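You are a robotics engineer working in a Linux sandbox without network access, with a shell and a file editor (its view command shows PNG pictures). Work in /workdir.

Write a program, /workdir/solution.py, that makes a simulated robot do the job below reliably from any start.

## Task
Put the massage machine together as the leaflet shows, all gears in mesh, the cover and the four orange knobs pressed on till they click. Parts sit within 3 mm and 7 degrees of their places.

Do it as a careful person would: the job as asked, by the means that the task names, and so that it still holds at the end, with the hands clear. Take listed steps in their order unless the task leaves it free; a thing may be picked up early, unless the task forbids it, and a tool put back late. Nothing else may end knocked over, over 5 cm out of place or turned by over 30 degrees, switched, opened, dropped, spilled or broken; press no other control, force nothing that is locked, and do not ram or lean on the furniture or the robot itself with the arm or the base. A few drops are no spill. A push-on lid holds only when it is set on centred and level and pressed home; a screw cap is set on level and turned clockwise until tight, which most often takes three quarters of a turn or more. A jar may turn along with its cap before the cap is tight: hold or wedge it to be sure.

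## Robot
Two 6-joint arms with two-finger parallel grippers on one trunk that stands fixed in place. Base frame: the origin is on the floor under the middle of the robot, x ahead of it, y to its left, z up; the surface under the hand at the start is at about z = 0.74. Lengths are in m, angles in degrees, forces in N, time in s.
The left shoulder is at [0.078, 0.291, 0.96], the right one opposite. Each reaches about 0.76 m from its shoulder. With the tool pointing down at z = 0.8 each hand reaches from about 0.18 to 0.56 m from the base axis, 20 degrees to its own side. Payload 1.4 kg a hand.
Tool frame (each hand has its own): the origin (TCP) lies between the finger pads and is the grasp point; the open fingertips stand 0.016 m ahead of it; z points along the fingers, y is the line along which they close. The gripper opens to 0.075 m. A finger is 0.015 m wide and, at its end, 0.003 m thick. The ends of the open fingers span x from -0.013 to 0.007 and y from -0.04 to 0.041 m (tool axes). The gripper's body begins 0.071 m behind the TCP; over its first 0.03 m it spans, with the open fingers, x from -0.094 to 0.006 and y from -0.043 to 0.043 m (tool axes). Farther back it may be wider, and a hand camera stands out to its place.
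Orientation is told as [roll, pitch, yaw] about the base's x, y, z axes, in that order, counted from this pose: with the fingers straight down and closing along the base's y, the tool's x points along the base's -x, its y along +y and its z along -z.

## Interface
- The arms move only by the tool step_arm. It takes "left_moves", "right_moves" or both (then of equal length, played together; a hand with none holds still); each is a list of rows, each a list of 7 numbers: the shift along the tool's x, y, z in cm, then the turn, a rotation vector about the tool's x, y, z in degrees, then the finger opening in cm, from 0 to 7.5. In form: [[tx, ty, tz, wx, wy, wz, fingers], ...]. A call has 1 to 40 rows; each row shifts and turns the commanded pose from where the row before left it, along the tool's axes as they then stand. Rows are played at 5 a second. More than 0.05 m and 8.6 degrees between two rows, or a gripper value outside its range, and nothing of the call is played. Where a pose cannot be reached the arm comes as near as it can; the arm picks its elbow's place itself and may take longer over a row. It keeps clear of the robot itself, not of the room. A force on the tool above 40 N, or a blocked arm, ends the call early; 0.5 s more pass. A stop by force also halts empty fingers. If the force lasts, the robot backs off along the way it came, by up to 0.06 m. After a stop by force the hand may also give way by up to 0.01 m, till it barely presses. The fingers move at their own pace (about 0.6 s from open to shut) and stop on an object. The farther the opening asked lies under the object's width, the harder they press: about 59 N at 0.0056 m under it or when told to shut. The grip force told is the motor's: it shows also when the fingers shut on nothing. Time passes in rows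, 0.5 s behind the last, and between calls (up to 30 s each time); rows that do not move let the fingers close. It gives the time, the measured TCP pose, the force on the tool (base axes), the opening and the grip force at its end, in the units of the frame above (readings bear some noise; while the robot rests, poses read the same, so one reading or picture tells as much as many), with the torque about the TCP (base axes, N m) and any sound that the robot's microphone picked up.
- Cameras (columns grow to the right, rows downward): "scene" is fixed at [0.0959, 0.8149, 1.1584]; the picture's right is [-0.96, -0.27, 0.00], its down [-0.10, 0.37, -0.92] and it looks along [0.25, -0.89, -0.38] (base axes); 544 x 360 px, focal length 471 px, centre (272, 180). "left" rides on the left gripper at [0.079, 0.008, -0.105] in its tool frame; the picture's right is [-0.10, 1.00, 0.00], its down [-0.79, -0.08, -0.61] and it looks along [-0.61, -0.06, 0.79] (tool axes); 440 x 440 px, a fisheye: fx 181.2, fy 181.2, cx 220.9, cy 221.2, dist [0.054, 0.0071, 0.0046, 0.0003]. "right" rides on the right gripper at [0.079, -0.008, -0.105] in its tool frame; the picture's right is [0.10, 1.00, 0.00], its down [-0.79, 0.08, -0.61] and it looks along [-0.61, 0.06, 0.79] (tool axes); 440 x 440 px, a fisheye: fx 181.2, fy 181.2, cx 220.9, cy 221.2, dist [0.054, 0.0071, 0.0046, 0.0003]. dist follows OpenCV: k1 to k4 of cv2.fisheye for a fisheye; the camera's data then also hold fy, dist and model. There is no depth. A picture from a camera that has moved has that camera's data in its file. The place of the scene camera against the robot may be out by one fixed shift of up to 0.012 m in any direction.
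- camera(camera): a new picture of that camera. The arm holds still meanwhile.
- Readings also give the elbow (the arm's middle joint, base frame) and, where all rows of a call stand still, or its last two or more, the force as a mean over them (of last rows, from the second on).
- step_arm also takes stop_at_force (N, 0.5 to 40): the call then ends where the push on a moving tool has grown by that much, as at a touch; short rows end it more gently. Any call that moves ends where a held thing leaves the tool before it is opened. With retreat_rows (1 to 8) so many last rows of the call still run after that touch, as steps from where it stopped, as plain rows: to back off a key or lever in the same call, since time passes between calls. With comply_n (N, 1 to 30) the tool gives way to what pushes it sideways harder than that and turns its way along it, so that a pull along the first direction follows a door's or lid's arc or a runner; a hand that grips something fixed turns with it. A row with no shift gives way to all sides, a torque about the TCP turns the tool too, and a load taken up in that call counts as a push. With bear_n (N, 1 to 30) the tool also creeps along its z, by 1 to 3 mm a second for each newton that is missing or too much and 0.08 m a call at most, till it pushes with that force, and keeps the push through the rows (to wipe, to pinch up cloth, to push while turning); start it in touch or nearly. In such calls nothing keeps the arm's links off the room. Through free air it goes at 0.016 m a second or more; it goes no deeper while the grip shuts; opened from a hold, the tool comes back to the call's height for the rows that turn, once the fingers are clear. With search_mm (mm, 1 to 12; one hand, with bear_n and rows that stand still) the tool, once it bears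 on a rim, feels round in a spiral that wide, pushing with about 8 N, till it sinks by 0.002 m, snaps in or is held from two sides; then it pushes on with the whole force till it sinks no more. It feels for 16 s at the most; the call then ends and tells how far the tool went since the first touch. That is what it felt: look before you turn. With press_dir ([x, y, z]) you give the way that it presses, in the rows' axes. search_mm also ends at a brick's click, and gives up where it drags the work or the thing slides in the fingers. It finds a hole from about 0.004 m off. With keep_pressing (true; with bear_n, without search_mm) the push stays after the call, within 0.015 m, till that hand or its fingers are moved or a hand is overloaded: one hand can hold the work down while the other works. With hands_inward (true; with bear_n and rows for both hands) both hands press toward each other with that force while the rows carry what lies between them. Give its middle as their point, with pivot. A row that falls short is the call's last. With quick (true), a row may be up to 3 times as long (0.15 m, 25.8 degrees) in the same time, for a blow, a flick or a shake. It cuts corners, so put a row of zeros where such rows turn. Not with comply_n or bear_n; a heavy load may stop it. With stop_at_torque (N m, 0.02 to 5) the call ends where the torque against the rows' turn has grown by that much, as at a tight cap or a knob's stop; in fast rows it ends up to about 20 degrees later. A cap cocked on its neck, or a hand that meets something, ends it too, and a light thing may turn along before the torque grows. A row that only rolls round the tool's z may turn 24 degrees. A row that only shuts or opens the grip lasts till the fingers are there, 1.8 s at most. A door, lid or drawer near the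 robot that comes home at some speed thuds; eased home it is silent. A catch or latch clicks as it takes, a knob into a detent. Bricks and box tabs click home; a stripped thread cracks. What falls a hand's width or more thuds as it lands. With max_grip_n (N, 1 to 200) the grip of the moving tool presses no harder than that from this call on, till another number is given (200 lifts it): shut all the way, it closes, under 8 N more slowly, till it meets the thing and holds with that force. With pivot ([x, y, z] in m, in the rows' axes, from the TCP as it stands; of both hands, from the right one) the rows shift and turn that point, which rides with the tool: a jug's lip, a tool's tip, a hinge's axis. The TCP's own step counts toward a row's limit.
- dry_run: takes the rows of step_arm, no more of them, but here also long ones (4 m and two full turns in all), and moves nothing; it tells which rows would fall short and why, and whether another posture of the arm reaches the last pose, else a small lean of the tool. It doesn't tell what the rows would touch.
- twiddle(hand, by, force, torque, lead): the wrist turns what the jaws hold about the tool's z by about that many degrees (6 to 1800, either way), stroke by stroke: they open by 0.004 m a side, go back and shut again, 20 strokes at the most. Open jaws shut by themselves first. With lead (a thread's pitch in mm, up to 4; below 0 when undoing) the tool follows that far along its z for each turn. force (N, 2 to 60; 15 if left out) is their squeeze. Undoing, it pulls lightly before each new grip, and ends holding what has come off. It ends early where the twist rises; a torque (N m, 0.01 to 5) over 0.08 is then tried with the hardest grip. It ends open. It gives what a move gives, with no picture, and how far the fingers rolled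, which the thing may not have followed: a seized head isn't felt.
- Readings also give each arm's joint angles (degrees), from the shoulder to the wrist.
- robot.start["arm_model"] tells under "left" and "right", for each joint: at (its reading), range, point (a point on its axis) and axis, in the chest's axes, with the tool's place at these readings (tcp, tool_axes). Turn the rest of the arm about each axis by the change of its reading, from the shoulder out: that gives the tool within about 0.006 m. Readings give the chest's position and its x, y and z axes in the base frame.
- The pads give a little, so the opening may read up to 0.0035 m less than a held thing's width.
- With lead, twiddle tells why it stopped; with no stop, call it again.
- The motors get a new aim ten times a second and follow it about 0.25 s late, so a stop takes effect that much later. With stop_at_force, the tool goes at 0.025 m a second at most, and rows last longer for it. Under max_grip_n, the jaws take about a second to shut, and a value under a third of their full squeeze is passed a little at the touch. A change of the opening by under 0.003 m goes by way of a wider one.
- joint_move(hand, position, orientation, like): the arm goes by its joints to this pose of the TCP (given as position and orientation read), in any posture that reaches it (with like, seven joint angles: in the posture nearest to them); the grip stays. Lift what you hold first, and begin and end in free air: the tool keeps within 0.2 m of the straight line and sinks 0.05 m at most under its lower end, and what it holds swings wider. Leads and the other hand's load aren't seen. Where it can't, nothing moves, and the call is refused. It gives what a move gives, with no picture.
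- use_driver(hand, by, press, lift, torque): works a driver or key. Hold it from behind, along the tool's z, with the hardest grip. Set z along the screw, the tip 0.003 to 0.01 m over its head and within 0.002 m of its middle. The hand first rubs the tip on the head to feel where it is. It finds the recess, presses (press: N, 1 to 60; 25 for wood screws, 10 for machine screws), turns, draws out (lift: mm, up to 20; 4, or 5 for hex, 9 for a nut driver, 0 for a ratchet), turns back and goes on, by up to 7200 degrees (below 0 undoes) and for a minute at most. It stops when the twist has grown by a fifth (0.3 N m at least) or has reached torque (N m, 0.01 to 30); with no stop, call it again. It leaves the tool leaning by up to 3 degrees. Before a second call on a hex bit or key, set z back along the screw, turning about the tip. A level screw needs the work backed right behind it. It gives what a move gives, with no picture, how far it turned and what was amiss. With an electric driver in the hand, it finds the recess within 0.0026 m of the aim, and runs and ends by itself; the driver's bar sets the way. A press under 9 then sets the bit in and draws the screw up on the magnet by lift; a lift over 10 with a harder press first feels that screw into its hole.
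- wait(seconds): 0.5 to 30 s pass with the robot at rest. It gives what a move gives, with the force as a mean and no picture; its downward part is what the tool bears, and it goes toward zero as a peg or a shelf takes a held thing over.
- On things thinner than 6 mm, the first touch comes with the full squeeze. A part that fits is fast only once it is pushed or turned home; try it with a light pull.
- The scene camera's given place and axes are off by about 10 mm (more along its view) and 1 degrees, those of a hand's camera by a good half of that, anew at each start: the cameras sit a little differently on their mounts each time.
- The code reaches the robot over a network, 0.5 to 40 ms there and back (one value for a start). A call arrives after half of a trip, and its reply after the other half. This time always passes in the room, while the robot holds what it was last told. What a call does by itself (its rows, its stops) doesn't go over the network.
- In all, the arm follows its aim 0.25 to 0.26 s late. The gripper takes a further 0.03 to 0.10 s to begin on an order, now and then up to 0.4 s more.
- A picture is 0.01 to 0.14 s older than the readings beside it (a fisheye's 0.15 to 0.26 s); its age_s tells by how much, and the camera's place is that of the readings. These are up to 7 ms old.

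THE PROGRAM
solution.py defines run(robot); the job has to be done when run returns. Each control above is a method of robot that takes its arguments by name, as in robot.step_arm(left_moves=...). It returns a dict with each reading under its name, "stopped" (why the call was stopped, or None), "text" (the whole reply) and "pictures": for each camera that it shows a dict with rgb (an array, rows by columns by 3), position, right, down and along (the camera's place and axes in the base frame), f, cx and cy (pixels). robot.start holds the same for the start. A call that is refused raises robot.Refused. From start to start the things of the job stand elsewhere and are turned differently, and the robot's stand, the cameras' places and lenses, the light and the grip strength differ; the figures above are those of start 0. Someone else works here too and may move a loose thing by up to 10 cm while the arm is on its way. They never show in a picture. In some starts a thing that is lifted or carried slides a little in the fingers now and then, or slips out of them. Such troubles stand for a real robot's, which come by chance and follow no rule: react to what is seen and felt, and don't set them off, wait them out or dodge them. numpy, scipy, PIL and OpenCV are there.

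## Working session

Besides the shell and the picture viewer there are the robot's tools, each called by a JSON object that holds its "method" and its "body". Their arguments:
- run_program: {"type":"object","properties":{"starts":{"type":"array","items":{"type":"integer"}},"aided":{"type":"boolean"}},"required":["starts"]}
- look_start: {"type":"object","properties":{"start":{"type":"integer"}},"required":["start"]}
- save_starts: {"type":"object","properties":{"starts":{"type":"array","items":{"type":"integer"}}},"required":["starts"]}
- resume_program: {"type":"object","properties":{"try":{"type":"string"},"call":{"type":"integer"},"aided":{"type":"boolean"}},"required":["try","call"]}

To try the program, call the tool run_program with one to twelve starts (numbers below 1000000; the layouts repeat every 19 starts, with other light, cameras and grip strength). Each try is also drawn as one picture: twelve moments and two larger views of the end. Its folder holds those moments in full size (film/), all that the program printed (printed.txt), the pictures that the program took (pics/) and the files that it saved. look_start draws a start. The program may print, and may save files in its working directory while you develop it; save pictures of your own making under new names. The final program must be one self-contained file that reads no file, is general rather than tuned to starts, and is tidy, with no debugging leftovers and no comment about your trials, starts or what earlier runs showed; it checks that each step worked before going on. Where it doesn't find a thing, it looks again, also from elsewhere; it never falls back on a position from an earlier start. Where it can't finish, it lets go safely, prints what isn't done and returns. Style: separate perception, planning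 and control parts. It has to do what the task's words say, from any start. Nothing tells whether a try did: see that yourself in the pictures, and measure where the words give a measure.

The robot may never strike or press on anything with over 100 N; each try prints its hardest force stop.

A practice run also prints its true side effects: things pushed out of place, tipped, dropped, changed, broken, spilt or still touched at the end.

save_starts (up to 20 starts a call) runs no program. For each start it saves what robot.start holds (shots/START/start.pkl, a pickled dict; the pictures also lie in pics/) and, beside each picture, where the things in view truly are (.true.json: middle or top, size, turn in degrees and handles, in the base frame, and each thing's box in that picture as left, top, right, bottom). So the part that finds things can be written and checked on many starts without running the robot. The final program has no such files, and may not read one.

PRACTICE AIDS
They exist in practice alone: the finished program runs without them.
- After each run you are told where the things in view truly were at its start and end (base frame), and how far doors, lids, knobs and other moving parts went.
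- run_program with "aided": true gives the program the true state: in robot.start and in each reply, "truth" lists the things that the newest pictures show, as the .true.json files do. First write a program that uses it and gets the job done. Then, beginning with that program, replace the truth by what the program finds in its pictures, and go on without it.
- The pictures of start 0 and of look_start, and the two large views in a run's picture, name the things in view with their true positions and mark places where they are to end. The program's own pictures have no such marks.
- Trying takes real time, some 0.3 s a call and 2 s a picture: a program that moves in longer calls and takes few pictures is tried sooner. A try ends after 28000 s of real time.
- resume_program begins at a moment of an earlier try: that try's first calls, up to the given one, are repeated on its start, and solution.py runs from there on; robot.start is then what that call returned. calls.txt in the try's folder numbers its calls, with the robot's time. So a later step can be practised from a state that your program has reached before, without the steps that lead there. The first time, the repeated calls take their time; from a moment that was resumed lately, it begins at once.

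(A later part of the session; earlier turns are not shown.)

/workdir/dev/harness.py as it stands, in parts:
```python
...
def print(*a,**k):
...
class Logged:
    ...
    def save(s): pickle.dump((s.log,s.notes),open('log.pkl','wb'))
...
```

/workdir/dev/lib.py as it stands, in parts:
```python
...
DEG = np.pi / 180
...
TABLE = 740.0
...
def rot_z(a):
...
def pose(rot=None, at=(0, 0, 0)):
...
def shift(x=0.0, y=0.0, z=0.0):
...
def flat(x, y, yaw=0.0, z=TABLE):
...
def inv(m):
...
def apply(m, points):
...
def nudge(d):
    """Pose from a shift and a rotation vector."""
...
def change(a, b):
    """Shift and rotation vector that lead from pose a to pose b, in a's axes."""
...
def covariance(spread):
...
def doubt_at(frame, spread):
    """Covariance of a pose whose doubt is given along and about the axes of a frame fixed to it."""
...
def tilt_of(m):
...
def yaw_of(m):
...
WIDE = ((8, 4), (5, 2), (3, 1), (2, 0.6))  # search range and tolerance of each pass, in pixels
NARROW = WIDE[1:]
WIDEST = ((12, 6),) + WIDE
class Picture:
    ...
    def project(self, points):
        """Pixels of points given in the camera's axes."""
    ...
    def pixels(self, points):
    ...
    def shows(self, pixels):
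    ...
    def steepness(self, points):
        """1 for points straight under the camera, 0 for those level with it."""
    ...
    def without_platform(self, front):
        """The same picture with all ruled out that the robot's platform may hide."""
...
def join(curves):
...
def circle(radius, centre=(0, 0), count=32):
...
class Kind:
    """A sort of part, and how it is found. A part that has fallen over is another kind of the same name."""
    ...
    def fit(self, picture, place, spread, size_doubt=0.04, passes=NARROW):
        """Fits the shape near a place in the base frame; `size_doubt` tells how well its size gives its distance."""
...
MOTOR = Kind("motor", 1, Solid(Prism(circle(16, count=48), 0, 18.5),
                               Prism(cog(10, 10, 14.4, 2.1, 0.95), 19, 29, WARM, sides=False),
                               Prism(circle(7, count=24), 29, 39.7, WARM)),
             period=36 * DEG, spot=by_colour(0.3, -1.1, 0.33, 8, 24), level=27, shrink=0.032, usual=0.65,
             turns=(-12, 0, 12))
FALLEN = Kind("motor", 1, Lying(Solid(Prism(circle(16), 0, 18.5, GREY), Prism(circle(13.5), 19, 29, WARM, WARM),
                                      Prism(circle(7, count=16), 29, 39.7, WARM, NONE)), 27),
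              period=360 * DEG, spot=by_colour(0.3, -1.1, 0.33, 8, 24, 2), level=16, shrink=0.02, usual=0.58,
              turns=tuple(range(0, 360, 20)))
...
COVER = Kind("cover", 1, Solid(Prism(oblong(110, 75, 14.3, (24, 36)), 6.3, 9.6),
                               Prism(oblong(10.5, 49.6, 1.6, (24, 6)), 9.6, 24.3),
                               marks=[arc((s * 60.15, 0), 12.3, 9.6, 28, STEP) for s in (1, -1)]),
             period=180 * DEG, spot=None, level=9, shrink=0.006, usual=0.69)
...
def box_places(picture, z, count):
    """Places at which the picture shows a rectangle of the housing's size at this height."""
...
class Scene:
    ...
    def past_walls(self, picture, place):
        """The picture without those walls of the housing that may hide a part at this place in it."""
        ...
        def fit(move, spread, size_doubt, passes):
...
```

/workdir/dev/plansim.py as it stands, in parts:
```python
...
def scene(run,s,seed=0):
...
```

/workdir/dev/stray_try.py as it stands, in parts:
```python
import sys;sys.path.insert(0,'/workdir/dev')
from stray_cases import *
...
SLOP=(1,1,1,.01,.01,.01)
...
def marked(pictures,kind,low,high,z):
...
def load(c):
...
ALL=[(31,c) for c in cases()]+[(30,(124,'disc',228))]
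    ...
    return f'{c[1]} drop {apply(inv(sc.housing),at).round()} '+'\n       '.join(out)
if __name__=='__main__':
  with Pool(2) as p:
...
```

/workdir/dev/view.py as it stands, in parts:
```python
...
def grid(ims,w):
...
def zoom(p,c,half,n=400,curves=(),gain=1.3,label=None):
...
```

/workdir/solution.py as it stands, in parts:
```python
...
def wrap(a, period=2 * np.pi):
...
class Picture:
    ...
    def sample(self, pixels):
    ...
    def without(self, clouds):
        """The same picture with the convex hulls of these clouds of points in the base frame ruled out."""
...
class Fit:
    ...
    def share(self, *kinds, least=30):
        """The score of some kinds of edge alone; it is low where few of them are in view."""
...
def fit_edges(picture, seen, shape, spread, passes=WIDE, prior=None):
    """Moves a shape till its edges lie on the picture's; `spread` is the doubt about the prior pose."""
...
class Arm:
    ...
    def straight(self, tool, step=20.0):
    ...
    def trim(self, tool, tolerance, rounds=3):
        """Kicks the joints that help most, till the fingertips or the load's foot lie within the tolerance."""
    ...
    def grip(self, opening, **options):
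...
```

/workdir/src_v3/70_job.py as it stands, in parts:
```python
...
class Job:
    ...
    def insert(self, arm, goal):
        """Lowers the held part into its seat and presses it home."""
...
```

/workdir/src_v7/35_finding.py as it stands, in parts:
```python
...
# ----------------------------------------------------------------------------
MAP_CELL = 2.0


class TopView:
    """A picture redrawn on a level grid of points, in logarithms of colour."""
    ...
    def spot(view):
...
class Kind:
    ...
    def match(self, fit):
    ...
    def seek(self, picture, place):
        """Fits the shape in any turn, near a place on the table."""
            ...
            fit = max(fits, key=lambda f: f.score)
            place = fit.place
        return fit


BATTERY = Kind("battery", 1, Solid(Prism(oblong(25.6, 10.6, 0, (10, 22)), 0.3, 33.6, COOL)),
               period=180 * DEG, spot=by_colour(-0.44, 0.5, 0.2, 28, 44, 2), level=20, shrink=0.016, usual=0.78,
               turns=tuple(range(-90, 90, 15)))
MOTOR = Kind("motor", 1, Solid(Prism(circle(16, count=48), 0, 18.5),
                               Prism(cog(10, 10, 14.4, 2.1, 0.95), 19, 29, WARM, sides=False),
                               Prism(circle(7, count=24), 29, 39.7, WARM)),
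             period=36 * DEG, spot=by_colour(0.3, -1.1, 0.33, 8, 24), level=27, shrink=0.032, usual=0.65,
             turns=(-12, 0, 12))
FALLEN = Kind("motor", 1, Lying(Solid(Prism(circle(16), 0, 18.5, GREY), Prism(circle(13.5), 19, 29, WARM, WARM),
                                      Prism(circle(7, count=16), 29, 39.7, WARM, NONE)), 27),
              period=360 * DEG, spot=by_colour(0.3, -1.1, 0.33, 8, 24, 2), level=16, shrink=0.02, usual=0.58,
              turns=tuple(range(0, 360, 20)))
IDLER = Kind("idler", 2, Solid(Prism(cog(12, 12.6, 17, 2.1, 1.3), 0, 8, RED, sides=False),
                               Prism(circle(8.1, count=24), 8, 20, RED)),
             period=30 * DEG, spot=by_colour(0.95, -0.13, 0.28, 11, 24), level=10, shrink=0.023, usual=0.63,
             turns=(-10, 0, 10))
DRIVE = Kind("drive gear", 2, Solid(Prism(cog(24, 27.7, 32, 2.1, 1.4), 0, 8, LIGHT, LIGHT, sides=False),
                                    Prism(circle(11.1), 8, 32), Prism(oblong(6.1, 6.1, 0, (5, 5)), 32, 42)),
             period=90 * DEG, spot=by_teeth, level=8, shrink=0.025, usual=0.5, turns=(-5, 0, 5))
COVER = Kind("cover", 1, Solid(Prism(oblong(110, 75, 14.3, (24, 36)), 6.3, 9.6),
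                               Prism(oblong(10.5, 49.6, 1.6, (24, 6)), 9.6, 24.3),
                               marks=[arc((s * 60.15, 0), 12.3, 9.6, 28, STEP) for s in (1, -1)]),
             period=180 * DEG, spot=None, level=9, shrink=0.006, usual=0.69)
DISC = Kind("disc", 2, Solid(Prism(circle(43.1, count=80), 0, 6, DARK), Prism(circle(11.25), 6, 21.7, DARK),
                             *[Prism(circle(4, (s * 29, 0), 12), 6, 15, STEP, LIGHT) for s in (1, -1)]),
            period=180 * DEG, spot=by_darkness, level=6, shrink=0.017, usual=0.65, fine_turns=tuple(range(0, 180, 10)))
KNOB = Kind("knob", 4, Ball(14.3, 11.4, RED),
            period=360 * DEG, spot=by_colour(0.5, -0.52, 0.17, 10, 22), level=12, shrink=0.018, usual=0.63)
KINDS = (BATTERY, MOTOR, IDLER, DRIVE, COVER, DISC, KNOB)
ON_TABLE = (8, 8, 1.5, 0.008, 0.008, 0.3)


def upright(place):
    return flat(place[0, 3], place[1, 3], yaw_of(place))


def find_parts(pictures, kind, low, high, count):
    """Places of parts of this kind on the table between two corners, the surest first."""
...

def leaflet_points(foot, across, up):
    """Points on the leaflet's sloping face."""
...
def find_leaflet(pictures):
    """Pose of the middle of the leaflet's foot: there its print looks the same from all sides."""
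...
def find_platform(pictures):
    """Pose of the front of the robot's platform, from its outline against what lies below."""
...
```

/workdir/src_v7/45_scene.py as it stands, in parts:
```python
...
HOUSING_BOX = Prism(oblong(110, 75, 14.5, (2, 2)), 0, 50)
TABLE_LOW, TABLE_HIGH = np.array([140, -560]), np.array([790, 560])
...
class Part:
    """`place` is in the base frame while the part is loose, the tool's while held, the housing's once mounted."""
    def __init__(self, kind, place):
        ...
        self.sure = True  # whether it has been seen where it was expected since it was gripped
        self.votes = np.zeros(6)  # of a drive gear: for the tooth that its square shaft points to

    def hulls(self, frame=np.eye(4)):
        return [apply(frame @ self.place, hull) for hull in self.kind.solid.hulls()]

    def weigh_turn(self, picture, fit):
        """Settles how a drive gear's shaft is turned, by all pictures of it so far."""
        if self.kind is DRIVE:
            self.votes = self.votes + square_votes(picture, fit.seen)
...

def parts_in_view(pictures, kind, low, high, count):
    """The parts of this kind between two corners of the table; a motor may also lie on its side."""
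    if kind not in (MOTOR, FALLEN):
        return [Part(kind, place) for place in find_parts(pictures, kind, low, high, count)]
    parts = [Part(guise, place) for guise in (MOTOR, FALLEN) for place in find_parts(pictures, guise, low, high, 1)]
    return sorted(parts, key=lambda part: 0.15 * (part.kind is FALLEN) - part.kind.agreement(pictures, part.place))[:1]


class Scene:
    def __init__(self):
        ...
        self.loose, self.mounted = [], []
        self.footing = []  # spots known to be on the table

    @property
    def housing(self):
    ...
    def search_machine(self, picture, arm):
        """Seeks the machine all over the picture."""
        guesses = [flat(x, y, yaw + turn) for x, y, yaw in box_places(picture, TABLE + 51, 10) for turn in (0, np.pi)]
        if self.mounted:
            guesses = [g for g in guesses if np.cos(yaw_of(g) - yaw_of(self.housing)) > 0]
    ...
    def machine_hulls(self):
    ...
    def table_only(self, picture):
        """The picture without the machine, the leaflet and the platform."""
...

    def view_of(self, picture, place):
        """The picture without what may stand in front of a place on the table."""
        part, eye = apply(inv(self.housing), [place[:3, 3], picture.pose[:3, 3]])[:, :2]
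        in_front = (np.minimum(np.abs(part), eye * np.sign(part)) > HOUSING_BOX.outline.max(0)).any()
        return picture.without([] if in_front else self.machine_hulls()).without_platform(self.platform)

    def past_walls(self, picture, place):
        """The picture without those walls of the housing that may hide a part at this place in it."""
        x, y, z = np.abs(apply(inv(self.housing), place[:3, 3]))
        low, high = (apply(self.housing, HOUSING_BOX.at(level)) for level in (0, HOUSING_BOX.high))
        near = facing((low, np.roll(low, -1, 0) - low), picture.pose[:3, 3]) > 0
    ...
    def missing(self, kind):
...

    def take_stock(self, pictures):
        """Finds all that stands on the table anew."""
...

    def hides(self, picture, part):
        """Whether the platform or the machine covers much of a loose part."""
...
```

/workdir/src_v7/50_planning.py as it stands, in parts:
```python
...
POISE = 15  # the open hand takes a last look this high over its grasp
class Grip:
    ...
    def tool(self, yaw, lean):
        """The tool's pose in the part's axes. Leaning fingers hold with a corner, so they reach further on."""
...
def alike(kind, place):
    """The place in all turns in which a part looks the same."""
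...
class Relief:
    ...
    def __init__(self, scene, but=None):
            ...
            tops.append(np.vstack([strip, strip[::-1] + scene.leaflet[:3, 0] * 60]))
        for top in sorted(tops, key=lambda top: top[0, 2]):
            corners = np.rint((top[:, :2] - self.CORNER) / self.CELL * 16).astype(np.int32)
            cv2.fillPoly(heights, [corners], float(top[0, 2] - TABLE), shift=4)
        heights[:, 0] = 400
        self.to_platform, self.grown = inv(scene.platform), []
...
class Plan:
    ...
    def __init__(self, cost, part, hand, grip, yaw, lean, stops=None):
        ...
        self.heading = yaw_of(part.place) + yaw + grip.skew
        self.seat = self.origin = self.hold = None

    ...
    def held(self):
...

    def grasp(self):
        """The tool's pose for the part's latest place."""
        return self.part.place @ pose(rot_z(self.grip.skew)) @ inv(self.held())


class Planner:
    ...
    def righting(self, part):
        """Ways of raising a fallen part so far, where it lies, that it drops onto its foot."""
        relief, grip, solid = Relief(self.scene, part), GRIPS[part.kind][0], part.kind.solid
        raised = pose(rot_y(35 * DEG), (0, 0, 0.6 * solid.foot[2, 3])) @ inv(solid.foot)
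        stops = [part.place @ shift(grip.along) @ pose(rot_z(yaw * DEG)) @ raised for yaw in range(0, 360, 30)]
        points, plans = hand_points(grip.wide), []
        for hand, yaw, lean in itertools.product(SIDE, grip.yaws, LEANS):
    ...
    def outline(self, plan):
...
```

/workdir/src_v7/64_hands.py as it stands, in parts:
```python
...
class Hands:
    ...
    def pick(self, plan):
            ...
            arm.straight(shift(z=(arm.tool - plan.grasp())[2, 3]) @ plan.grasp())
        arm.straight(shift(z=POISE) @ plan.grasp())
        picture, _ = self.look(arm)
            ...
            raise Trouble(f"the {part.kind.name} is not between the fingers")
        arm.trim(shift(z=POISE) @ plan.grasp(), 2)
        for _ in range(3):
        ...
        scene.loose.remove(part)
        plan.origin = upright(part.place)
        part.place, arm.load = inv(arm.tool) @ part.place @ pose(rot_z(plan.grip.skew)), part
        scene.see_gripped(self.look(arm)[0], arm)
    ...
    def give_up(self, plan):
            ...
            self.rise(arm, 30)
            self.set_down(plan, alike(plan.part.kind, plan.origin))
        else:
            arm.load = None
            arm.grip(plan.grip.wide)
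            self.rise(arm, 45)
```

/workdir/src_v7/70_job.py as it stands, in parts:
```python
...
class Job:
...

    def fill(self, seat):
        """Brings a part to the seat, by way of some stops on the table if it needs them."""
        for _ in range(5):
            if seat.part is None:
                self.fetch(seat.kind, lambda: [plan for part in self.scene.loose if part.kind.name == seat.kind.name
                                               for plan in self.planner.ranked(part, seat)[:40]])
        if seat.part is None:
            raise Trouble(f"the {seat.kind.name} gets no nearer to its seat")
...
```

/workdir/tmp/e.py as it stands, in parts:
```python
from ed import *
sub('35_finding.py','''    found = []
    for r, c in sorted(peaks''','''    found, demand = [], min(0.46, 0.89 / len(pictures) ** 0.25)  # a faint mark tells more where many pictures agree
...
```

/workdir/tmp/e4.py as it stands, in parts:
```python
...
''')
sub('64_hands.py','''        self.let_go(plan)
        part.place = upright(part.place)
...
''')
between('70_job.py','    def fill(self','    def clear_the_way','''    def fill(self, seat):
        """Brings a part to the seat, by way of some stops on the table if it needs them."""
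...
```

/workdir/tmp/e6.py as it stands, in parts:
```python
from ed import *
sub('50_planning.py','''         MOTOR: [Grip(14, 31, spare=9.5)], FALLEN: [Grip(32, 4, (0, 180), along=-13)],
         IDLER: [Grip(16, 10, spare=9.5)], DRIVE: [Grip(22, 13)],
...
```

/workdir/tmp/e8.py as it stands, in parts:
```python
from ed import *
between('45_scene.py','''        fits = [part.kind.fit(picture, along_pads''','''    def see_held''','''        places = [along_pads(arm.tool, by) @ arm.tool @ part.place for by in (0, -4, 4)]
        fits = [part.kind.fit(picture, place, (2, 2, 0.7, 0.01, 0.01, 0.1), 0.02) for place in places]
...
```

```bash
cd /workdir/dev; export OMP_NUM_THREADS=1 OPENBLAS_NUM_THREADS=1; cat > stray2.py <<'E'
import sys;sys.path.insert(0,'/workdir/dev')
from stray_try import *
def fit_all(kind,pictures,place,spread,passes):
    doubt=doubt_at(shift(z=kind.level),spread)
    info,pull=0.1*np.linalg.inv(doubt),np.zeros(6)
    for p in pictures:
        f=kind.fit(p,place,doubt,.01,passes)
        w=np.linalg.solve(np.eye(6)+f.info@covariance(SLOP),f.info)*f.score**2
        info,pull=info+w,pull+w@change(place,f.place)
    return place@nudge(np.linalg.solve(info,pull))
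def agree(kind,pictures,place):
    fits=[kind.fit(p,place,(1.5,1.5,1,.01,.01,.02),0.01,WIDE[2:]) for p in pictures]
    return sum(f.found.sum() for f in fits)/max(sum(f.count for f in fits),40)/kind.usual
def settle(kind,pictures,guess):
    best=pictures[:4];level=shift(z=kind.level)
    tilts=[level@nudge((0,0,0,*at,0))@inv(level) for at in ((0,0),*circle(.3,count=6))]
    turns=[pose(rot_z(a*DEG)) for a in kind.turns];fine=[pose(rot_z(a*DEG)) for a in kind.fine_turns]
    place=guess
    wide=WIDEST if kind is COVER else WIDE
    for moves,passes in ((turns,wide),(tilts,wide),(turns if len(turns)<6 and len(fine)==1 else fine,NARROW),([np.eye(4)],NARROW)):
        places=[place@m for m in moves]
        places=[fit_all(kind,best,pl,(8,8,8,.15,.15,.2),passes) for pl in places]
        places=[fit_all(kind,best,pl,(3,3,3,.07,.07,.1),NARROW) for pl in places]
        place=max(places,key=lambda pl:agree(kind,best,pl))
    return agree(kind,pictures,place),place
def one(c):
    t0=time.process_time()
    sc,P,at,_=load(c);found=[];name=c[1][1]
    P=[p.without_platform(sc.platform) for p in P]
    for kind in {'motor':[MOTOR,FALLEN]}.get(name,[KN[name]]):
        if kind is COVER:
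            Q=sorted(P,key=lambda p:-p.steepness(at*(1,1,0)+(0,0,TABLE+60))*p.shows(p.pixels(at+np.c_[circle(100),np.full(32,-50)])).mean()**2)
            M=[(1,flat(x,y,yaw,TABLE+55),Q) for p in Q[:3] for x,y,yaw in box_places(p,TABLE+64,3) if np.hypot(x-at[0],y-at[1])<130]
        else:
            M=sorted([m for z in range(0,76,15) for m in marked(P,kind,at[:2]-130,at[:2]+130,TABLE+z)[:3]],key=lambda m:-m[0])
        tried=[]
        for mark,guess,Q in M:
            if len(tried)<(6 if kind is COVER else 3) and (kind is COVER or all(np.linalg.norm((guess-g)[:2,3])>12 for g in tried)):
                tried.append(guess);a,pl=settle(kind,[sc.past_walls(p,guess) for p in Q[:8]],guess);found.append((a,mark,kind,pl,Q))
    found.sort(key=lambda f:-f[0]*np.sqrt(f[1]/(2 if f[2] is FALLEN else 1)))
    txt=f'{c[1]} t{time.process_time()-t0:.0f} '+' | '.join('%.2f m%.2f%s %s t%.0f y%.0f'%(a,m,'F'*(k is FALLEN),apply(inv(sc.housing)@pl,(0,0,k.solid.height/2)).round().astype(int),tilt_of(pl)/DEG,yaw_of(pl)/DEG) for a,m,k,pl,_ in found[:4])
    ims=[np.zeros((200,200,3),np.uint8)]*2
    if found:
        a,m,k,pl,Q=found[0];ims=[]
        for p in Q[:2]:
            seen=k.fit(p,pl,(1e-3,)*6,1e-5).seen;X=apply(seen,k.solid(inv(seen)[:3,3])[0]);X=X[p.shows(p.project(X))]
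            ims.append(zoom(p,p.pixels(pl[:3,3]+(0,0,10)),1.5*k.solid.radius*181/np.linalg.norm(seen[:3,3])+6,200,[X],label=f'{c[1][0]}:{c[1][2]} {a:.2f}',gain=1.2))
    return txt,ims
if __name__=='__main__':
  sel=[c for c in ALL if len(sys.argv)<2 or c[1][1] in sys.argv[1:]];ims=[]
  with Pool(2) as p:
    for r,im in p.imap(one,sel): print(r,flush=True);ims+=im
  save(grid(ims,8))
E
time python stray2.py
```

```text
(0, 'disc', 115) t10 1.13 m0.75 [ 61 -66  65] t1 y101 | 0.29 m0.29 [ 45 -65  17] t27 y98 | 0.22 m0.27 [ 117 -180   80] t9 y111
(0, 'disc', 158) t11 0.94 m0.51 [ 31 -57  84] t4 y95 | 0.94 m0.41 [ 31 -57  84] t4 y95 | 0.59 m0.45 [ 62 -66  65] t3 y100
(0, 'knob', 202) t2 1.48 m0.85 [181  68  13] t17 y0 | 1.44 m0.84 [86 32 68] t17 y-1 | 1.43 m0.31 [86 33 68] t18 y1
(1, 'cover', 106) t12 0.93 m1.00 [-8 44 69] t14 y-69 | 0.48 m1.00 [-4 33 73] t11 y-69 | 0.34 m1.00 [-87  15  74] t14 y-71 | 0.33 m1.00 [-20 -27  71] t4 y20
(2, 'motor', 88) t13 1.02 m1.30F [-15 -19  34] t25 y99 | 0.58 m0.67 [-11 -19  35] t30 y-18 | 0.61 m0.58F [ -1 -24  62] t14 y97 | 0.57 m0.31 [  2 -21  56] t30 y-12
(2, 'idler', 134) t4 0.98 m0.80 [-58 -40  20] t2 y-21 | 0.46 m0.21 [-44 -43  45] t15 y-3 | 0.29 m0.19 [-77 -68  76] t24 y-3
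(2, 'drive gear', 186) t5 0.38 m0.43 [ 19 -67  66] t4 y1 | 0.25 m0.43 [   5 -226   73] t9 y-0 | 0.21 m0.47 [ -53 -286   63] t21 y11
(3, 'disc', 327) t11 1.03 m0.64 [22 30 78] t15 y90 | 0.29 m0.32 [25 28 53] t16 y108 | 0.11 m0.28 [-23 -92  61] t16 y137
(3, 'disc', 371) t10 0.89 m0.83 [-163    6   11] t1 y111 | 1.01 m0.61 [21 30 78] t15 y90 | 0.26 m0.47 [-159    1   47] t24 y130
(3, 'knob', 414) t2 1.43 m0.83 [-40 -42  67] t17 y1 | 0.57 m0.46 [ -55 -175   19] t17 y-0 | 0.58 m0.39 [ -56 -175   20] t17 y-1
(4, 'cover', 85) t11 0.38 m1.00 [278 -40  54] t21 y86 | 0.38 m1.00 [186 -29  63] t23 y83 | 0.32 m1.00 [215 -32  55] t5 y80 | 0.30 m1.00 [224 -35  48] t6 y83
(5, 'motor', 68) t13 1.04 m1.15F [-76  23  24] t17 y99 | 0.64 m0.57 [-80  22  29] t6 y-23 | 0.50 m0.32F [-74  10  80] t19 y134 | 0.47 m0.34F [-114    8   87] t4 y98
(5, 'idler', 112) t4 1.12 m0.86 [ 17 -52  52] t1 y-2 | 0.57 m0.10 [-106 -124   15] t27 y-13 | 0.51 m0.11 [ -43 -113   17] t25 y-9
(5, 'drive gear', 156) t6 0.94 m0.74 [-26  31  51] t26 y0 | 0.48 m0.52 [ -9 -13  55] t25 y0 | 0.46 m0.51 [20 11 39] t15 y-11
(7, 'cover', 122) t12 0.41 m1.00 [-4  3 57] t13 y-88 | 0.41 m1.00 [138  36  59] t12 y-87 | 0.39 m1.00 [-4 68 76] t2 y3 | 0.35 m1.00 [18 36 77] t13 y1
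(9, 'disc', 156) t10 0.94 m0.68 [-162  -16   16] t6 y74 | 0.35 m0.59 [-165  -29   46] t12 y111 | 0.22 m0.42 [-176  -42   77] t7 y151
(9, 'disc', 195) t11 0.93 m0.66 [-162  -17   16] t6 y74 | 1.00 m0.40 [-114  154   11] t1 y97 | 0.49 m0.50 [-164  -22   24] t4 y66
(10, 'cover', 99) t6 1.02 m1.00 [-19  16  75] t11 y-68 | 0.27 m1.00 [21 70 81] t15 y22 | 0.22 m1.00 [-77  73  77] t11 y4
(11, 'motor', 100) t13 1.00 m1.20F [-30 -21  24] t2 y-107 | 0.63 m0.60 [-30 -16  24] t8 y6 | 0.62 m0.27 [-25 -22  35] t15 y-5 | 0.50 m0.54F [-19 -22  48] t10 y143
(11, 'idler', 144) t5 1.18 m0.74 [-12   1  45] t21 y8 | 1.14 m0.47 [-13   1  44] t21 y8 | 0.35 m0.19 [-34 -14  85] t6 y8
(11, 'drive gear', 189) t6 1.32 m1.05 [32 35 36] t11 y1 | 0.52 m0.55 [ -5 -17  50] t4 y-6 | 0.45 m0.51 [-20  14  51] t17 y3
(13, 'cover', 109) t12 0.96 m1.00 [26 58 64] t14 y82 | 0.35 m1.00 [-14  50  59] t19 y-4 | 0.34 m1.00 [-13  30  65] t14 y-8 | 0.32 m1.00 [-21   2  65] t9 y-5
(14, 'motor', 68) t13 0.99 m0.77 [-71 -30  28] t1 y11 | 0.60 m1.55F [-70 -30  29] t23 y137 | 0.94 m0.25 [-69 -30  29] t1 y12 | 0.63 m0.52F [-64 -30  39] t19 y-25
(14, 'idler', 112) t4 1.03 m0.69 [ 87 -17  19] t0 y-0 | 0.36 m0.26 [ 36 105  84] t26 y-4 | 0.30 m0.19 [ 64 -24  63] t5 y0
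(14, 'drive gear', 156) t6 0.51 m0.52 [-19 -18  45] t16 y3 | 0.42 m0.64 [-30 -26  82] t19 y-5 | 0.23 m0.51 [-27  36  81] t5 y-2
(124, 'disc', 228) t10 1.06 m0.83 [-189   19   11] t1 y86 | 0.93 m0.68 [-76 -20  75] t14 y89 | 0.92 m0.41 [-77 -20  75] t14 y89
real	1m57.259s
user	3m43.453s
sys	0m0.552s
```

View /workdir/tmp/a.png

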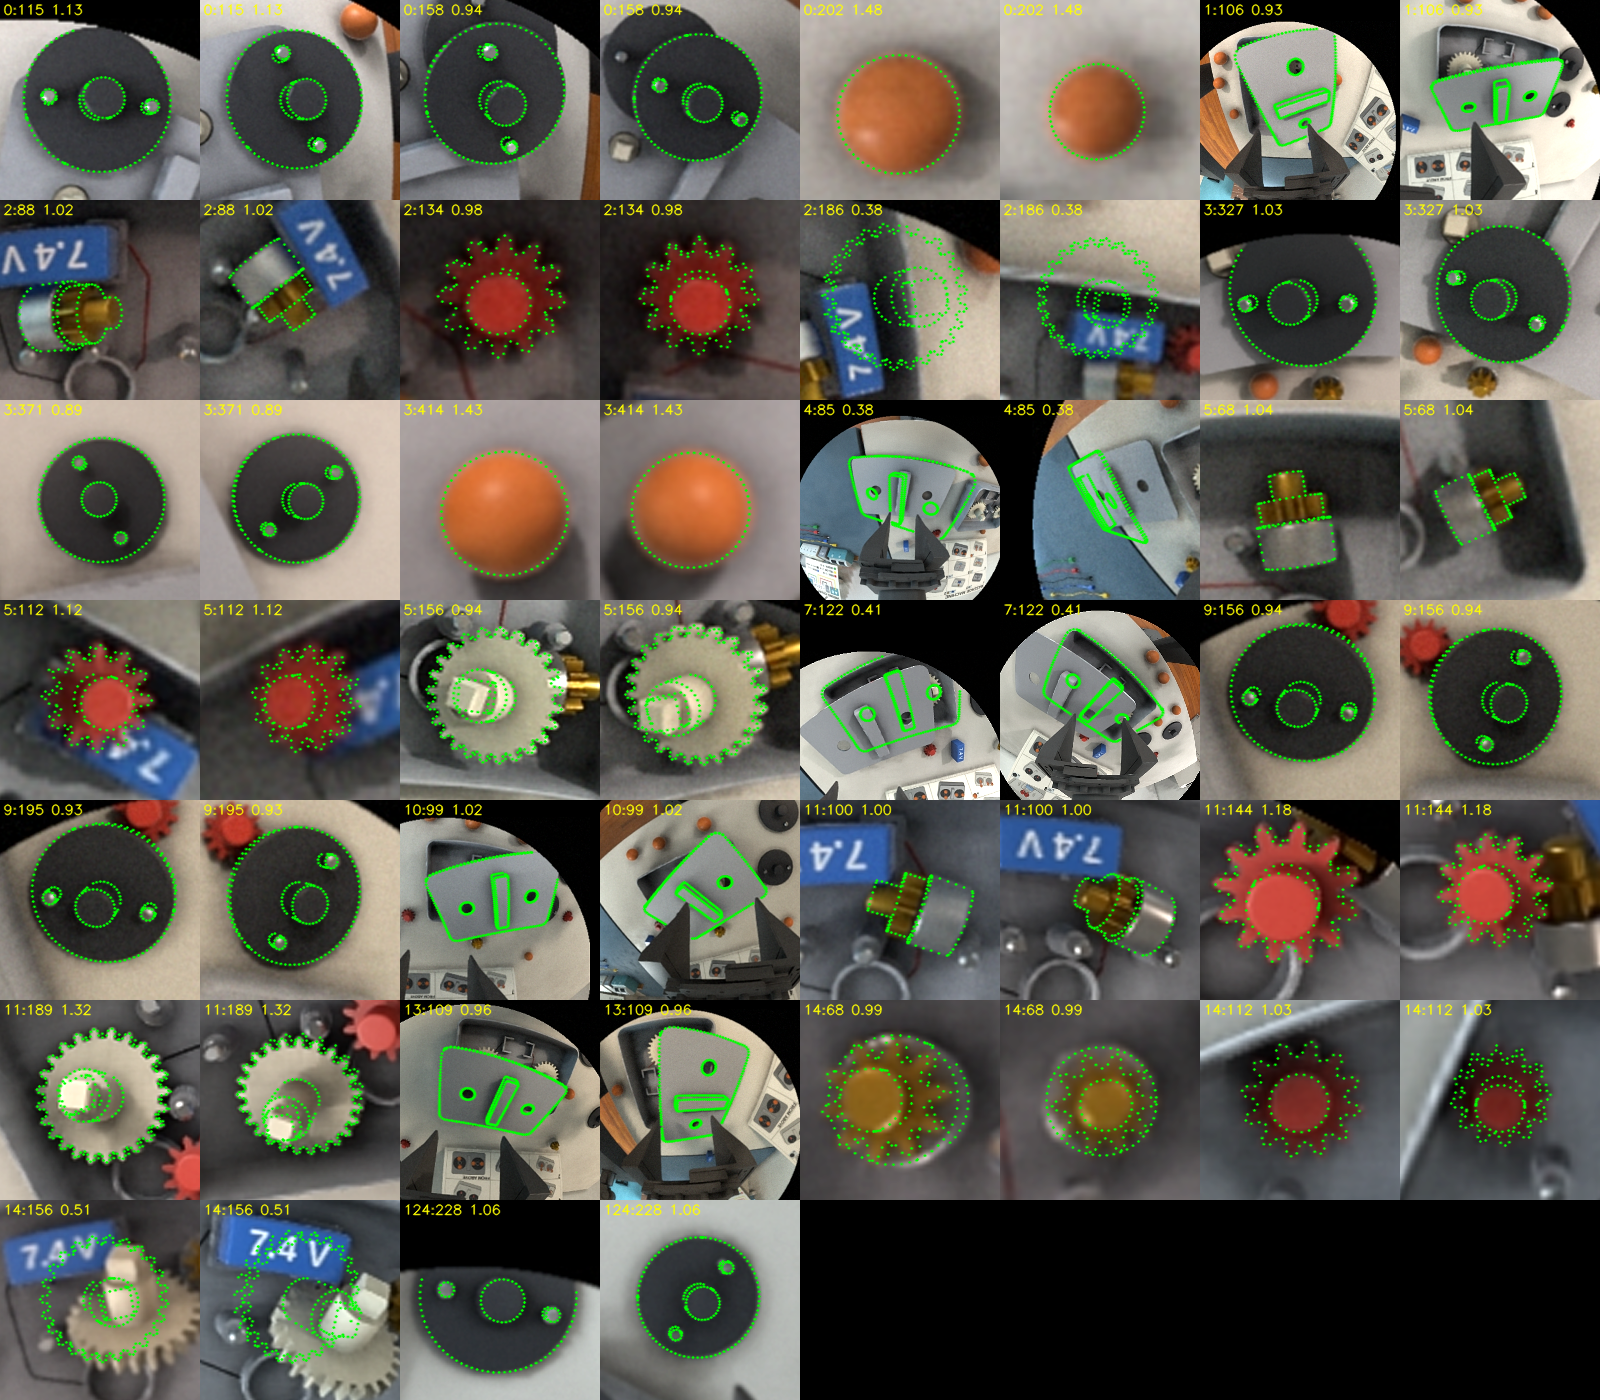

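```bash
cd /workdir/tmp; cat ed.py; cat > e1.py <<'E'
from ed import *
F='35_finding.py'
sub(F,'''MAP_CELL = 2.0
''','''MAP_CELL = 2.0
ON_TABLE = (8, 8, 1.5, 0.008, 0.008, 0.3)  # doubt about the place of a part that stands on the table
TILTS = [nudge((0, 0, 0, *axis, 0)) for axis in ((0, 0), *circle(0.28, count=6))]
''')
sub(F,'''ON_TABLE = (8, 8, 1.5, 0.008, 0.008, 0.3)


def upright''','''

def upright''')
sub(F,'''            place = fit.place
        return fit

''','''            place = fit.place
        return fit

    def fit_all(self, pictures, place, spread, passes):
        """The place near this one that suits several pictures best; their own places are a little in doubt."""
        doubt, slop = doubt_at(shift(z=self.level), spread), covariance((1, 1, 1, 0.01, 0.01, 0.01))
        info, pull = 0.1 * np.linalg.inv(doubt), np.zeros(6)
        for fit in (self.fit(picture, place, doubt, 0.01, passes) for picture in pictures):
            weight = np.linalg.solve(np.eye(6) + fit.info @ slop, fit.info) * fit.score ** 2
            info, pull = info + weight, pull + weight @ change(place, fit.place)
        return place @ nudge(np.linalg.solve(info, pull))

    def seek_askew(self, pictures, place):
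        """Fits the shape in any turn and tilt, near a place at any height."""
        turns, fine_turns = ([pose(rot_z(a * DEG)) for a in angles] for angles in (self.turns, self.fine_turns))
        tilts = [shift(z=self.level) @ tilt @ shift(z=-self.level) for tilt in TILTS]
        rough = WIDEST if self is COVER else WIDE
        for moves, passes in ((turns, rough), (tilts, rough), (fine_turns, NARROW), ([np.eye(4)], NARROW)):
            places = [self.fit_all(pictures, place @ move, (8, 8, 8, 0.15, 0.15, 0.2), passes) for move in moves]
            places = [self.fit_all(pictures, place, (3, 3, 3, 0.07, 0.07, 0.1), NARROW) for place in places]
            place = max(places, key=lambda place: self.agreement(pictures, place) - 0.3 * tilt_of(place))
        return place

    def best_views(self, pictures, place):
        """The pictures, those that show this place best first."""
        def merit(picture):
            shown = picture.shows(picture.pixels(apply(place, self.solid.base))).mean()
            return shown * picture.steepness(place[:3, 3]) ** 2 / np.linalg.norm((picture.pose - place)[:3, 3])

        return sorted(pictures, key=merit, reverse=True)

''')
between(F,'def find_parts(','def leaflet_points(','''def marked_places(pictures, kind, low, high, z):
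    """Marks of this kind at a height between two corners: how strong each is, its place and its best pictures."""
    axes = [np.arange(a - kind.solid.radius - 15, b + kind.solid.radius + 15, MAP_CELL) for a, b in zip(low, high)]
    points = np.stack(np.meshgrid(*axes, z + kind.level), -1)[:, :, 0]
    views = [TopView(picture, points) for picture in pictures]
    signs = np.array([cv2.GaussianBlur(view.weight * np.maximum(kind.spot(view), 0), (0, 0), 1) for view in views])
    marks = signs.sum(0) / (sum(view.weight for view in views) + 0.1)
    inside = ((points[..., :2] > low) & (points[..., :2] < high)).all(-1)
    peaks = np.argwhere((marks == cv2.dilate(marks, np.ones((13, 13)))) & (marks > 0.2) & inside)
    return [(marks[r, c], flat(*points[r, c, :2], 0, z), [pictures[i] for i in np.argsort(-signs[:, r, c])[:3]])
            for r, c in sorted(peaks, key=lambda cell: -marks[tuple(cell)])]


def box_places(picture, plane, reach):
    """Rectangles of the housing's size on a plane, within reach of its origin: how clear each is, and its place."""
    steps, found = np.arange(-reach, reach + 1, 4.0), []
    grid = np.stack(np.meshgrid(steps, steps, 0), -1)[:, :, 0]
    for turned in [plane @ pose(rot_z(yaw * DEG)) for yaw in range(-90, 90, 6)]:
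        pixels = picture.pixels(apply(turned, grid))
        shown = cv2.erode(picture.shows(pixels).astype(np.uint8), np.ones((3, 3)))
        image = np.log(np.maximum(picture.sample(pixels), 0) + 15)
        dx, dy = (np.linalg.norm(cv2.Sobel(image, cv2.CV_32F, *d), axis=-1) for d in ((1, 0), (0, 1)))
        ends = cv2.dilate(cv2.blur(np.clip(dx - 2 * dy, 0, 0.6) * shown, (1, 29)), np.ones((1, 7)))
        sides = cv2.dilate(cv2.blur(np.clip(dy - 2 * dx, 0, 0.6) * shown, (47, 1)), np.ones((7, 1)))
        score = sum(np.sqrt(np.abs(np.roll(ends, s * 27, 1))) + np.sqrt(np.abs(np.roll(sides, s * 18, 0)))
                    for s in (1, -1))
        for r, c in np.argwhere((score == cv2.dilate(score, np.ones((15, 15)))) & (score > 0.8)):
            found.append((score[r, c], turned @ pose(at=grid[r, c])))
    return found


def distinct(found, count):
    """The places of the best finds, but none that is much like a better one."""
    places = []
    for _, place, *_ in sorted(found, key=lambda find: -find[0]):
        if len(places) < count and all(np.linalg.norm((place - other)[:2, 3]) > 20
                                       or abs(wrap(yaw_of(place) - yaw_of(other), np.pi)) > 0.15 for other in places):
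            places.append(place)
    return places


def boxes_on_table(picture, height, count):
    """Places of things on the table that show a rectangle of the housing's size at this height."""
    return [upright(place) for place in distinct(box_places(picture, flat(420, -60, 0, TABLE + height), 520), count)]


def find_parts(pictures, kind, low, high, count):
    """Places of parts of this kind on the table between two corners, the surest first."""
    if kind is COVER:
        for picture in pictures[::-1]:
            for guess in boxes_on_table(picture, kind.level, 4):
                fit = fit_edges(picture, inv(picture.pose) @ guess, kind.solid, ON_TABLE, WIDEST)
                if fit.share(least=200) > 0.6:
                    return [upright(picture.pose @ fit.seen)]
        return []
    found, demand = [], min(0.46, 0.89 / len(pictures) ** 0.25)  # a faint mark tells more where many pictures agree
    for mark, place, views in marked_places(pictures, kind, low, high, TABLE)[:count + 3]:
        fits = [kind.seek(picture, place) for picture in views]
        fit = max(fits, key=kind.match)
        if kind.match(fit) > max(0.54, demand / np.sqrt(mark)):
            found.append((sum(map(kind.match, fits + [fit])) * np.sqrt(mark), upright(fit.place)))
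    return [place for _, place in sorted(found, key=lambda f: -f[0])[:count]]


def stray_places(pictures, kind, at):
    """Rough places of parts of this kind that may have fallen onto or into other things near a point."""
    if kind is COVER:
        planes = [flat(*at, 0, TABLE + z) @ tilt for z in (30, 62) for tilt in TILTS]
        views = kind.best_views(pictures, planes[0])[:3]
        found = [find for picture in views for plane in planes for find in box_places(picture, plane, 220)]
        return [place @ shift(z=-kind.level) for place in distinct(found, 8)]
    heights = TABLE + np.arange(0, 76, 15)
    return distinct([find for z in heights for find in marked_places(pictures, kind, at - 130, at + 130, z)], 8)


''')
F='45_scene.py'
sub(F,'''        self.votes = np.zeros(6)  # of a drive gear: for the tooth that its square shaft points to
''','''        self.votes = np.zeros(6)  # of a drive gear: for the tooth that its square shaft points to
        self.origin = place  # where it last stood on the table

    @property
    def astray(self):
        """Whether a loose part lies on or in some other thing."""
        return self.place[2, 3] > TABLE + 5 or tilt_of(self.place) > 4 * DEG
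''')
sub(F,'''def parts_in_view(pictures, kind, low, high, count):
    """The parts of this kind between two corners of the table; a motor may also lie on its side."""
    if kind not in (MOTOR, FALLEN):
        return [Part(kind, place) for place in find_parts(pictures, kind, low, high, count)]
    parts = [Part(guise, place) for guise in (MOTOR, FALLEN) for place in find_parts(pictures, guise, low, high, 1)]
    return sorted(parts, key=lambda part: 0.15 * (part.kind is FALLEN) - part.kind.agreement(pictures, part.place))[:1]
''','''def guises(kind):
    """A motor may also lie on its side."""
    return (MOTOR, FALLEN) if kind in (MOTOR, FALLEN) else (kind,)


def parts_in_view(pictures, kind, low, high, count):
    """The parts of this kind between two corners of the table."""
    parts = [Part(guise, place) for guise in guises(kind) for place in find_parts(pictures, guise, low, high, count)]
    if len(parts) > count:
        parts.sort(key=lambda part: 0.15 * (part.kind is FALLEN) - part.kind.agreement(pictures, part.place))
    return parts[:count]
''')
sub(F,'''        self.footing = []  # spots known to be on the table
''','''        self.footing = []  # spots known to be on the table
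        self.dropped = self.drop_site = None  # the part that a hand lost last, and the spot over which it did
''')
sub(F,'''        guesses = [flat(x, y, yaw + turn) for x, y, yaw in box_places(picture, TABLE + 51, 10) for turn in (0, np.pi)]
''','''        guesses = [box @ pose(rot_z(turn)) for box in boxes_on_table(picture, 51, 10) for turn in (0, np.pi)]
''')
between(F,'    def view_of(','    def past_walls(','''    def view_of(self, picture, place):
        """The picture without what may stand in front of a loose part at this place."""
        part, eye = apply(inv(self.housing), [place[:3, 3], picture.pose[:3, 3]])[:, :2]
        size, picture = HOUSING_BOX.outline.max(0), picture.without_platform(self.platform)
        if (np.abs(part) < size).all():
            return self.past_walls(picture, place)
        in_front = (np.minimum(np.abs(part), eye * np.sign(part)) > size).any()
        return picture.without([] if in_front else self.machine_hulls())

''')
between(F,'    def take_stock(','    def hides(','''    def seek_dropped(self, pictures):
        """Finds the parts like the dropped one near where it fell, also on and in other things."""
        finds = []
        for kind in guises(self.dropped.kind):
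            for place in stray_places([p.without_platform(self.platform) for p in pictures], kind, self.drop_site):
                views = kind.best_views([self.view_of(picture, place) for picture in pictures], place)
                part = Part(kind, kind.seek_askew(views[:4], place))
                finds.append((kind.agreement(views[:8], part.place), part))
        known = [self.housing @ part.place for part in self.mounted if part.kind is self.dropped.kind]
        for agreement, part in sorted(finds, key=lambda find: -find[0]):
            is_new = all(np.linalg.norm((part.place - place)[:3, 3]) > 12 for place in known)
            if agreement > 0.8 and is_new and self.missing(part.kind):
                part.place, part.origin = part.place if part.astray else upright(part.place), self.dropped.origin
                known.append(part.place)
                self.loose.append(part)

    def take_stock(self, pictures):
        """Finds all loose parts anew."""
        if self.leaflet is None:
            self.leaflet, self.platform = find_leaflet(pictures), find_platform(pictures)
        self.loose = []
        if self.dropped and self.missing(self.dropped.kind):
            self.seek_dropped(pictures)
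        table = [self.table_only(picture) for picture in pictures]
        rest = [picture.without([hull for part in self.loose for hull in part.hulls()]) for picture in table]
        for kind in KINDS:
            if self.missing(kind):
                self.loose += parts_in_view(rest, kind, TABLE_LOW, TABLE_HIGH, self.missing(kind))
        for part, picture in itertools.product([part for part in self.loose if part.kind is DRIVE], pictures):
            fit = DRIVE.fit(self.view_of(picture, part.place), part.place, (3, 3, 1, 0.006, 0.006, 0.03))
            if fit.share(least=100) > 0.5 and np.linalg.norm(fit.seen[:3, 3]) < 300:
                part.weigh_turn(picture, fit)
        for part in self.loose:
            if not part.astray and part.kind.agreement(table, part.place) > 0.7:
                self.footing += list(np.vstack(part.hulls())[:, :2])

    def see_loose(self, picture, part, turn_known):
        """Fits a loose part where it is expected. Returns whether it is there."""
        picture, kind = self.view_of(picture, part.place), part.kind
        place = part.place if part.astray else upright(part.place)
        if turn_known or part.astray:
            fits = [kind.fit(picture, place @ shift(*at), (4, 4, 1, 0.006, 0.006, 0.05))
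                    for at in ((0, 0), *circle(5, count=4))]
            fit = max(fits, key=kind.match)
        else:
            fit = kind.seek(picture, place)
        if kind.match(fit) < 0.67:
            return False
        moved = change(place, fit.place)
        teeth = round(moved[5] / (15 * DEG)) if kind is DRIVE else 0
        place = (fit.place if part.astray else upright(fit.place)) @ pose(rot_z(-teeth * 15 * DEG))
        fit = kind.fit(picture, place, (6, 6, 1.3, 0.004, 0.004, 0.05), 0.012)
        part.place = fit.place if part.astray else upright(fit.place) @ shift(z=fit.place[2, 3] - TABLE)
        part.votes = part.votes * (np.linalg.norm(moved[:2]) < 10)
        part.weigh_turn(picture, fit)
        return True

''')
F='50_planning.py'
sub(F,'''        for top in sorted(tops, key=lambda top: top[0, 2]):
            corners = np.rint((top[:, :2] - self.CORNER) / self.CELL * 16).astype(np.int32)
            cv2.fillPoly(heights, [corners], float(top[0, 2] - TABLE), shift=4)
''','''        for top in sorted(tops, key=lambda top: top[:, 2].max()):
            corners = np.rint((top[:, :2] - self.CORNER) / self.CELL * 16).astype(np.int32)
            cv2.fillPoly(heights, [corners], float(top[:, 2].max() - TABLE), shift=4)
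''')
sub(F,'self.seat = self.origin = self.hold = None','self.seat = self.hold = None')
sub(F,'''    def grasp(self):
        """The tool's pose for the part's latest place."""
        return self.part.place @ pose(rot_z(self.grip.skew)) @ inv(self.held())
''','''    def grasp(self, higher=0):
        """The tool's pose for the part's latest place."""
        return self.part.place @ flat(0, 0, self.grip.skew, higher) @ inv(self.held())
''')
sub(F,'''        """Ways of raising a fallen part so far, where it lies, that it drops onto its foot."""''','''        """Ways of raising a fallen part so far over the table that it drops onto its foot."""''')
sub(F,'''        stops = [part.place @ shift(grip.along) @ pose(rot_z(yaw * DEG)) @ raised for yaw in range(0, 360, 30)]
''','''        spot = part.origin if part.astray else part.place @ shift(grip.along)
        stops = [spot @ pose(rot_z(yaw * DEG)) @ raised for yaw in range(0, 360, 30)]
''')
F='64_hands.py'
sub(F,'arm.straight(shift(z=POISE) @ plan.grasp())','arm.straight(plan.grasp(POISE))')
sub(F,'arm.trim(shift(z=POISE) @ plan.grasp(), 2)','arm.trim(plan.grasp(POISE), 2)')
sub(F,'        plan.origin = upright(part.place)\n','        part.origin = part.origin if part.astray else upright(part.place)\n')
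sub(F,'alike(plan.part.kind, plan.origin))','alike(plan.part.kind, plan.part.origin))')
sub(F,'''            arm.load = None
            arm.grip(plan.grip.wide)
''','''            arm.load, self.scene.dropped, self.scene.drop_site = None, plan.part, arm.tool[:2, 3]
            arm.grip(plan.grip.wide)
''')
F='70_job.py'
sub(F,'''    def fill(self, seat):
        """Brings a part to the seat, by way of some stops on the table if it needs them."""
        for _ in range(5):
            if seat.part is None:
                self.fetch(seat.kind, lambda: [plan for part in self.scene.loose if part.kind.name == seat.kind.name
                                               for plan in self.planner.ranked(part, seat)[:40]])
''','''    def plans_for(self, seat):
        """Ways of filling a seat. A part that has gone astray comes first, as it may lie in the way."""
        parts = [part for part in self.scene.loose if part.kind.name == seat.kind.name]
        return [plan for part in [part for part in parts if part.astray] or parts
                for plan in self.planner.ranked(part, seat)[:40]]

    def fill(self, seat):
        """Brings a part to the seat, by way of some stops on the table if it needs them."""
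        for _ in range(5):
            if seat.part is None:
                self.fetch(seat.kind, functools.partial(self.plans_for, seat))
''')
E
python e1.py && cd .. && ./build.sh && awk 'length>120' solution.py; grep -n "box_places\|\.origin" src/*.py dev/harness.py
```

```text
def sub(f,a,b,n=1):
    f='/workdir/src/'+f if not f.startswith(('/','dev')) else f
    s=open(f).read(); assert s.count(a)>=1,(f,a); open(f,'w').write(s.replace(a,b) if n==0 else s.replace(a,b,n))
def between(f,a,b,new):
    "replaces from the start of a up to (not including) b"
    f='/workdir/src/'+f if not f.startswith(('/','dev')) else f
    s=open(f).read(); i=s.index(a); j=s.index(b,i+1) if b else len(s); open(f,'w').write(s[:i]+new+s[j:])
src/35_finding.py:173:def box_places(picture, plane, reach):
src/35_finding.py:203:    return [upright(place) for place in distinct(box_places(picture, flat(420, -60, 0, TABLE + height), 520), count)]
src/35_finding.py:229:        found = [find for picture in views for plane in planes for find in box_places(picture, plane, 220)]
src/45_scene.py:18:        self.origin = place  # where it last stood on the table
src/45_scene.py:164:                part.place, part.origin = part.place if part.astray else upright(part.place), self.dropped.origin
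src/50_planning.py:201:        spot = part.origin if part.astray else part.place @ shift(grip.along)
src/64_hands.py:99:        part.origin = part.origin if part.astray else upright(part.place)
src/64_hands.py:148:            self.set_down(plan, alike(plan.part.kind, plan.part.origin))
```

```bash
cd /workdir/tmp; export OMP_NUM_THREADS=1 OPENBLAS_NUM_THREADS=1; cat > e2.py <<'E'
from ed import *
F='45_scene.py'
sub(F,'''is DRIVE], pictures):
            fit = DRIVE.fit(self.view_of(picture, part.place), part.place, (3, 3, 1, 0.006, 0.006, 0.03))
''','''is DRIVE], table):
            fit = DRIVE.fit(picture, part.place, (3, 3, 1, 0.006, 0.006, 0.03))
''')
E
python e2.py; cd ..; ./build.sh; cd dev; cat > stray3.py <<'E'
import sys;sys.path.insert(0,'/workdir/dev')
from stray_try import load,ALL,Pool,time
from stray_cases import *
import lib
def one(c):
    t0=time.process_time()
    sc,P,at,_=load(c);name=c[1][1]
    sc.dropped,sc.drop_site=Part(KN[name],flat(0,0)),at[:2]
    seen=[];old=Kind.agreement
    def ag(k,pics,pl):
        r=old(k,pics,pl)
        if len(pics)==8: seen.append('%.2f'%r)
        return r
    Kind.agreement=ag
    sc.seek_dropped(P);Kind.agreement=old
    return f'{c[1]} t{time.process_time()-t0:.0f} '+' '.join(seen)+' => '+' | '.join('%s%s %s t%.0f y%.0f'%('F'*(p.kind is FALLEN),'astray' if p.astray else 'table',apply(inv(sc.housing)@p.place,(0,0,p.kind.solid.height/2)).round().astype(int),tilt_of(p.place)/DEG,yaw_of(p.place)/DEG) for p in sc.loose)
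if __name__=='__main__':
  sel=[c for c in ALL if len(sys.argv)<2 or c[1][1] in sys.argv[1:]]
  with Pool(2) as p:
    for r in p.imap(one,sel): print(r,flush=True)
E
time python stray3.py
```

```text
(0, 'disc', 115) t12 1.13 0.32 0.30 => astray [ 61 -66  65] t1 y101
(0, 'disc', 158) t19 0.95 0.57 0.30 0.95 0.36 => astray [ 31 -57  84] t5 y95
(0, 'knob', 202) t2 1.50 1.43 1.44 => table [181  67  13] t0 y0 | astray [85 33 68] t0 y0
(1, 'cover', 106) t20 0.40 0.25 0.99 0.43 0.23 0.26 0.24 0.32 => astray [-8 45 69] t14 y-69
(2, 'motor', 88) t18 0.56 0.48 1.06 0.54 0.83 0.63 0.47 => Fastray [-15 -19  35] t21 y99
(2, 'idler', 134) t3 0.96 0.47 => astray [-58 -39  18] t2 y9
(2, 'drive gear', 186) t12 0.22 0.26 0.32 0.26 0.21 0.25 0.22 0.24 => 
(3, 'disc', 327) t26 1.04 0.11 0.27 0.28 0.11 0.10 0.30 => astray [21 30 78] t16 y90
(3, 'disc', 371) t29 1.10 1.01 0.29 0.07 0.34 0.07 0.13 0.11 => table [-163    6   11] t0 y111 | astray [21 30 78] t15 y90
(3, 'knob', 414) t2 1.43 0.56 0.53 0.40 0.43 => astray [-40 -42  68] t0 y0
(4, 'cover', 85) t19 0.32 1.19 0.47 1.19 0.35 1.19 0.31 0.35 => table [269 -31  12] t0 y82
(5, 'motor', 68) t8 0.64 1.11 0.45 => Fastray [-75  23  24] t2 y100
(5, 'idler', 112) t2 1.12 => astray [ 17 -52  52] t1 y-1
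(5, 'drive gear', 156) t16 0.94 0.48 0.43 0.49 0.48 0.45 0.37 0.41 => astray [-26  31  51] t26 y1
(7, 'cover', 122) t18 0.29 1.09 0.31 0.35 0.31 0.35 0.29 0.27 => astray [58 32 69] t15 y-87
(9, 'disc', 156) t24 0.97 0.31 0.99 0.19 0.21 0.25 => table [-114  153   11] t0 y98 | astray [-162  -17   17] t6 y74
(9, 'disc', 195) t23 0.96 0.54 1.01 0.36 0.23 0.20 => table [-113  153   11] t0 y98 | astray [-162  -17   17] t6 y74
(10, 'cover', 99) t18 0.31 0.29 0.25 0.22 0.26 0.25 0.22 0.26 => 
(11, 'motor', 100) t13 0.63 0.57 1.03 0.40 0.58 => Fastray [-30 -21  24] t1 y-107
(11, 'idler', 144) t2 1.19 => astray [-13   1  45] t21 y8
(11, 'drive gear', 189) t15 1.33 0.53 0.49 0.37 0.36 0.49 0.47 0.28 => astray [32 35 35] t11 y1
(13, 'cover', 109) t18 0.48 0.31 0.35 0.99 0.35 0.40 0.31 0.45 => astray [26 58 64] t14 y82
(14, 'motor', 68) t24 0.99 0.51 0.74 0.50 0.61 0.64 0.86 0.37 0.32 => astray [-70 -30  28] t1 y11
(14, 'idler', 112) t3 1.05 0.32 => astray [ 87 -17  19] t0 y-0
(14, 'drive gear', 156) t15 0.47 0.24 0.40 0.39 0.33 0.31 0.32 0.42 => 
(124, 'disc', 228) t16 1.10 0.91 0.16 0.29 => table [-190   19   11] t0 y86 | astray [-76 -20  75] t14 y89
real	3m16.998s
user	6m15.410s
sys	0m0.906s
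```

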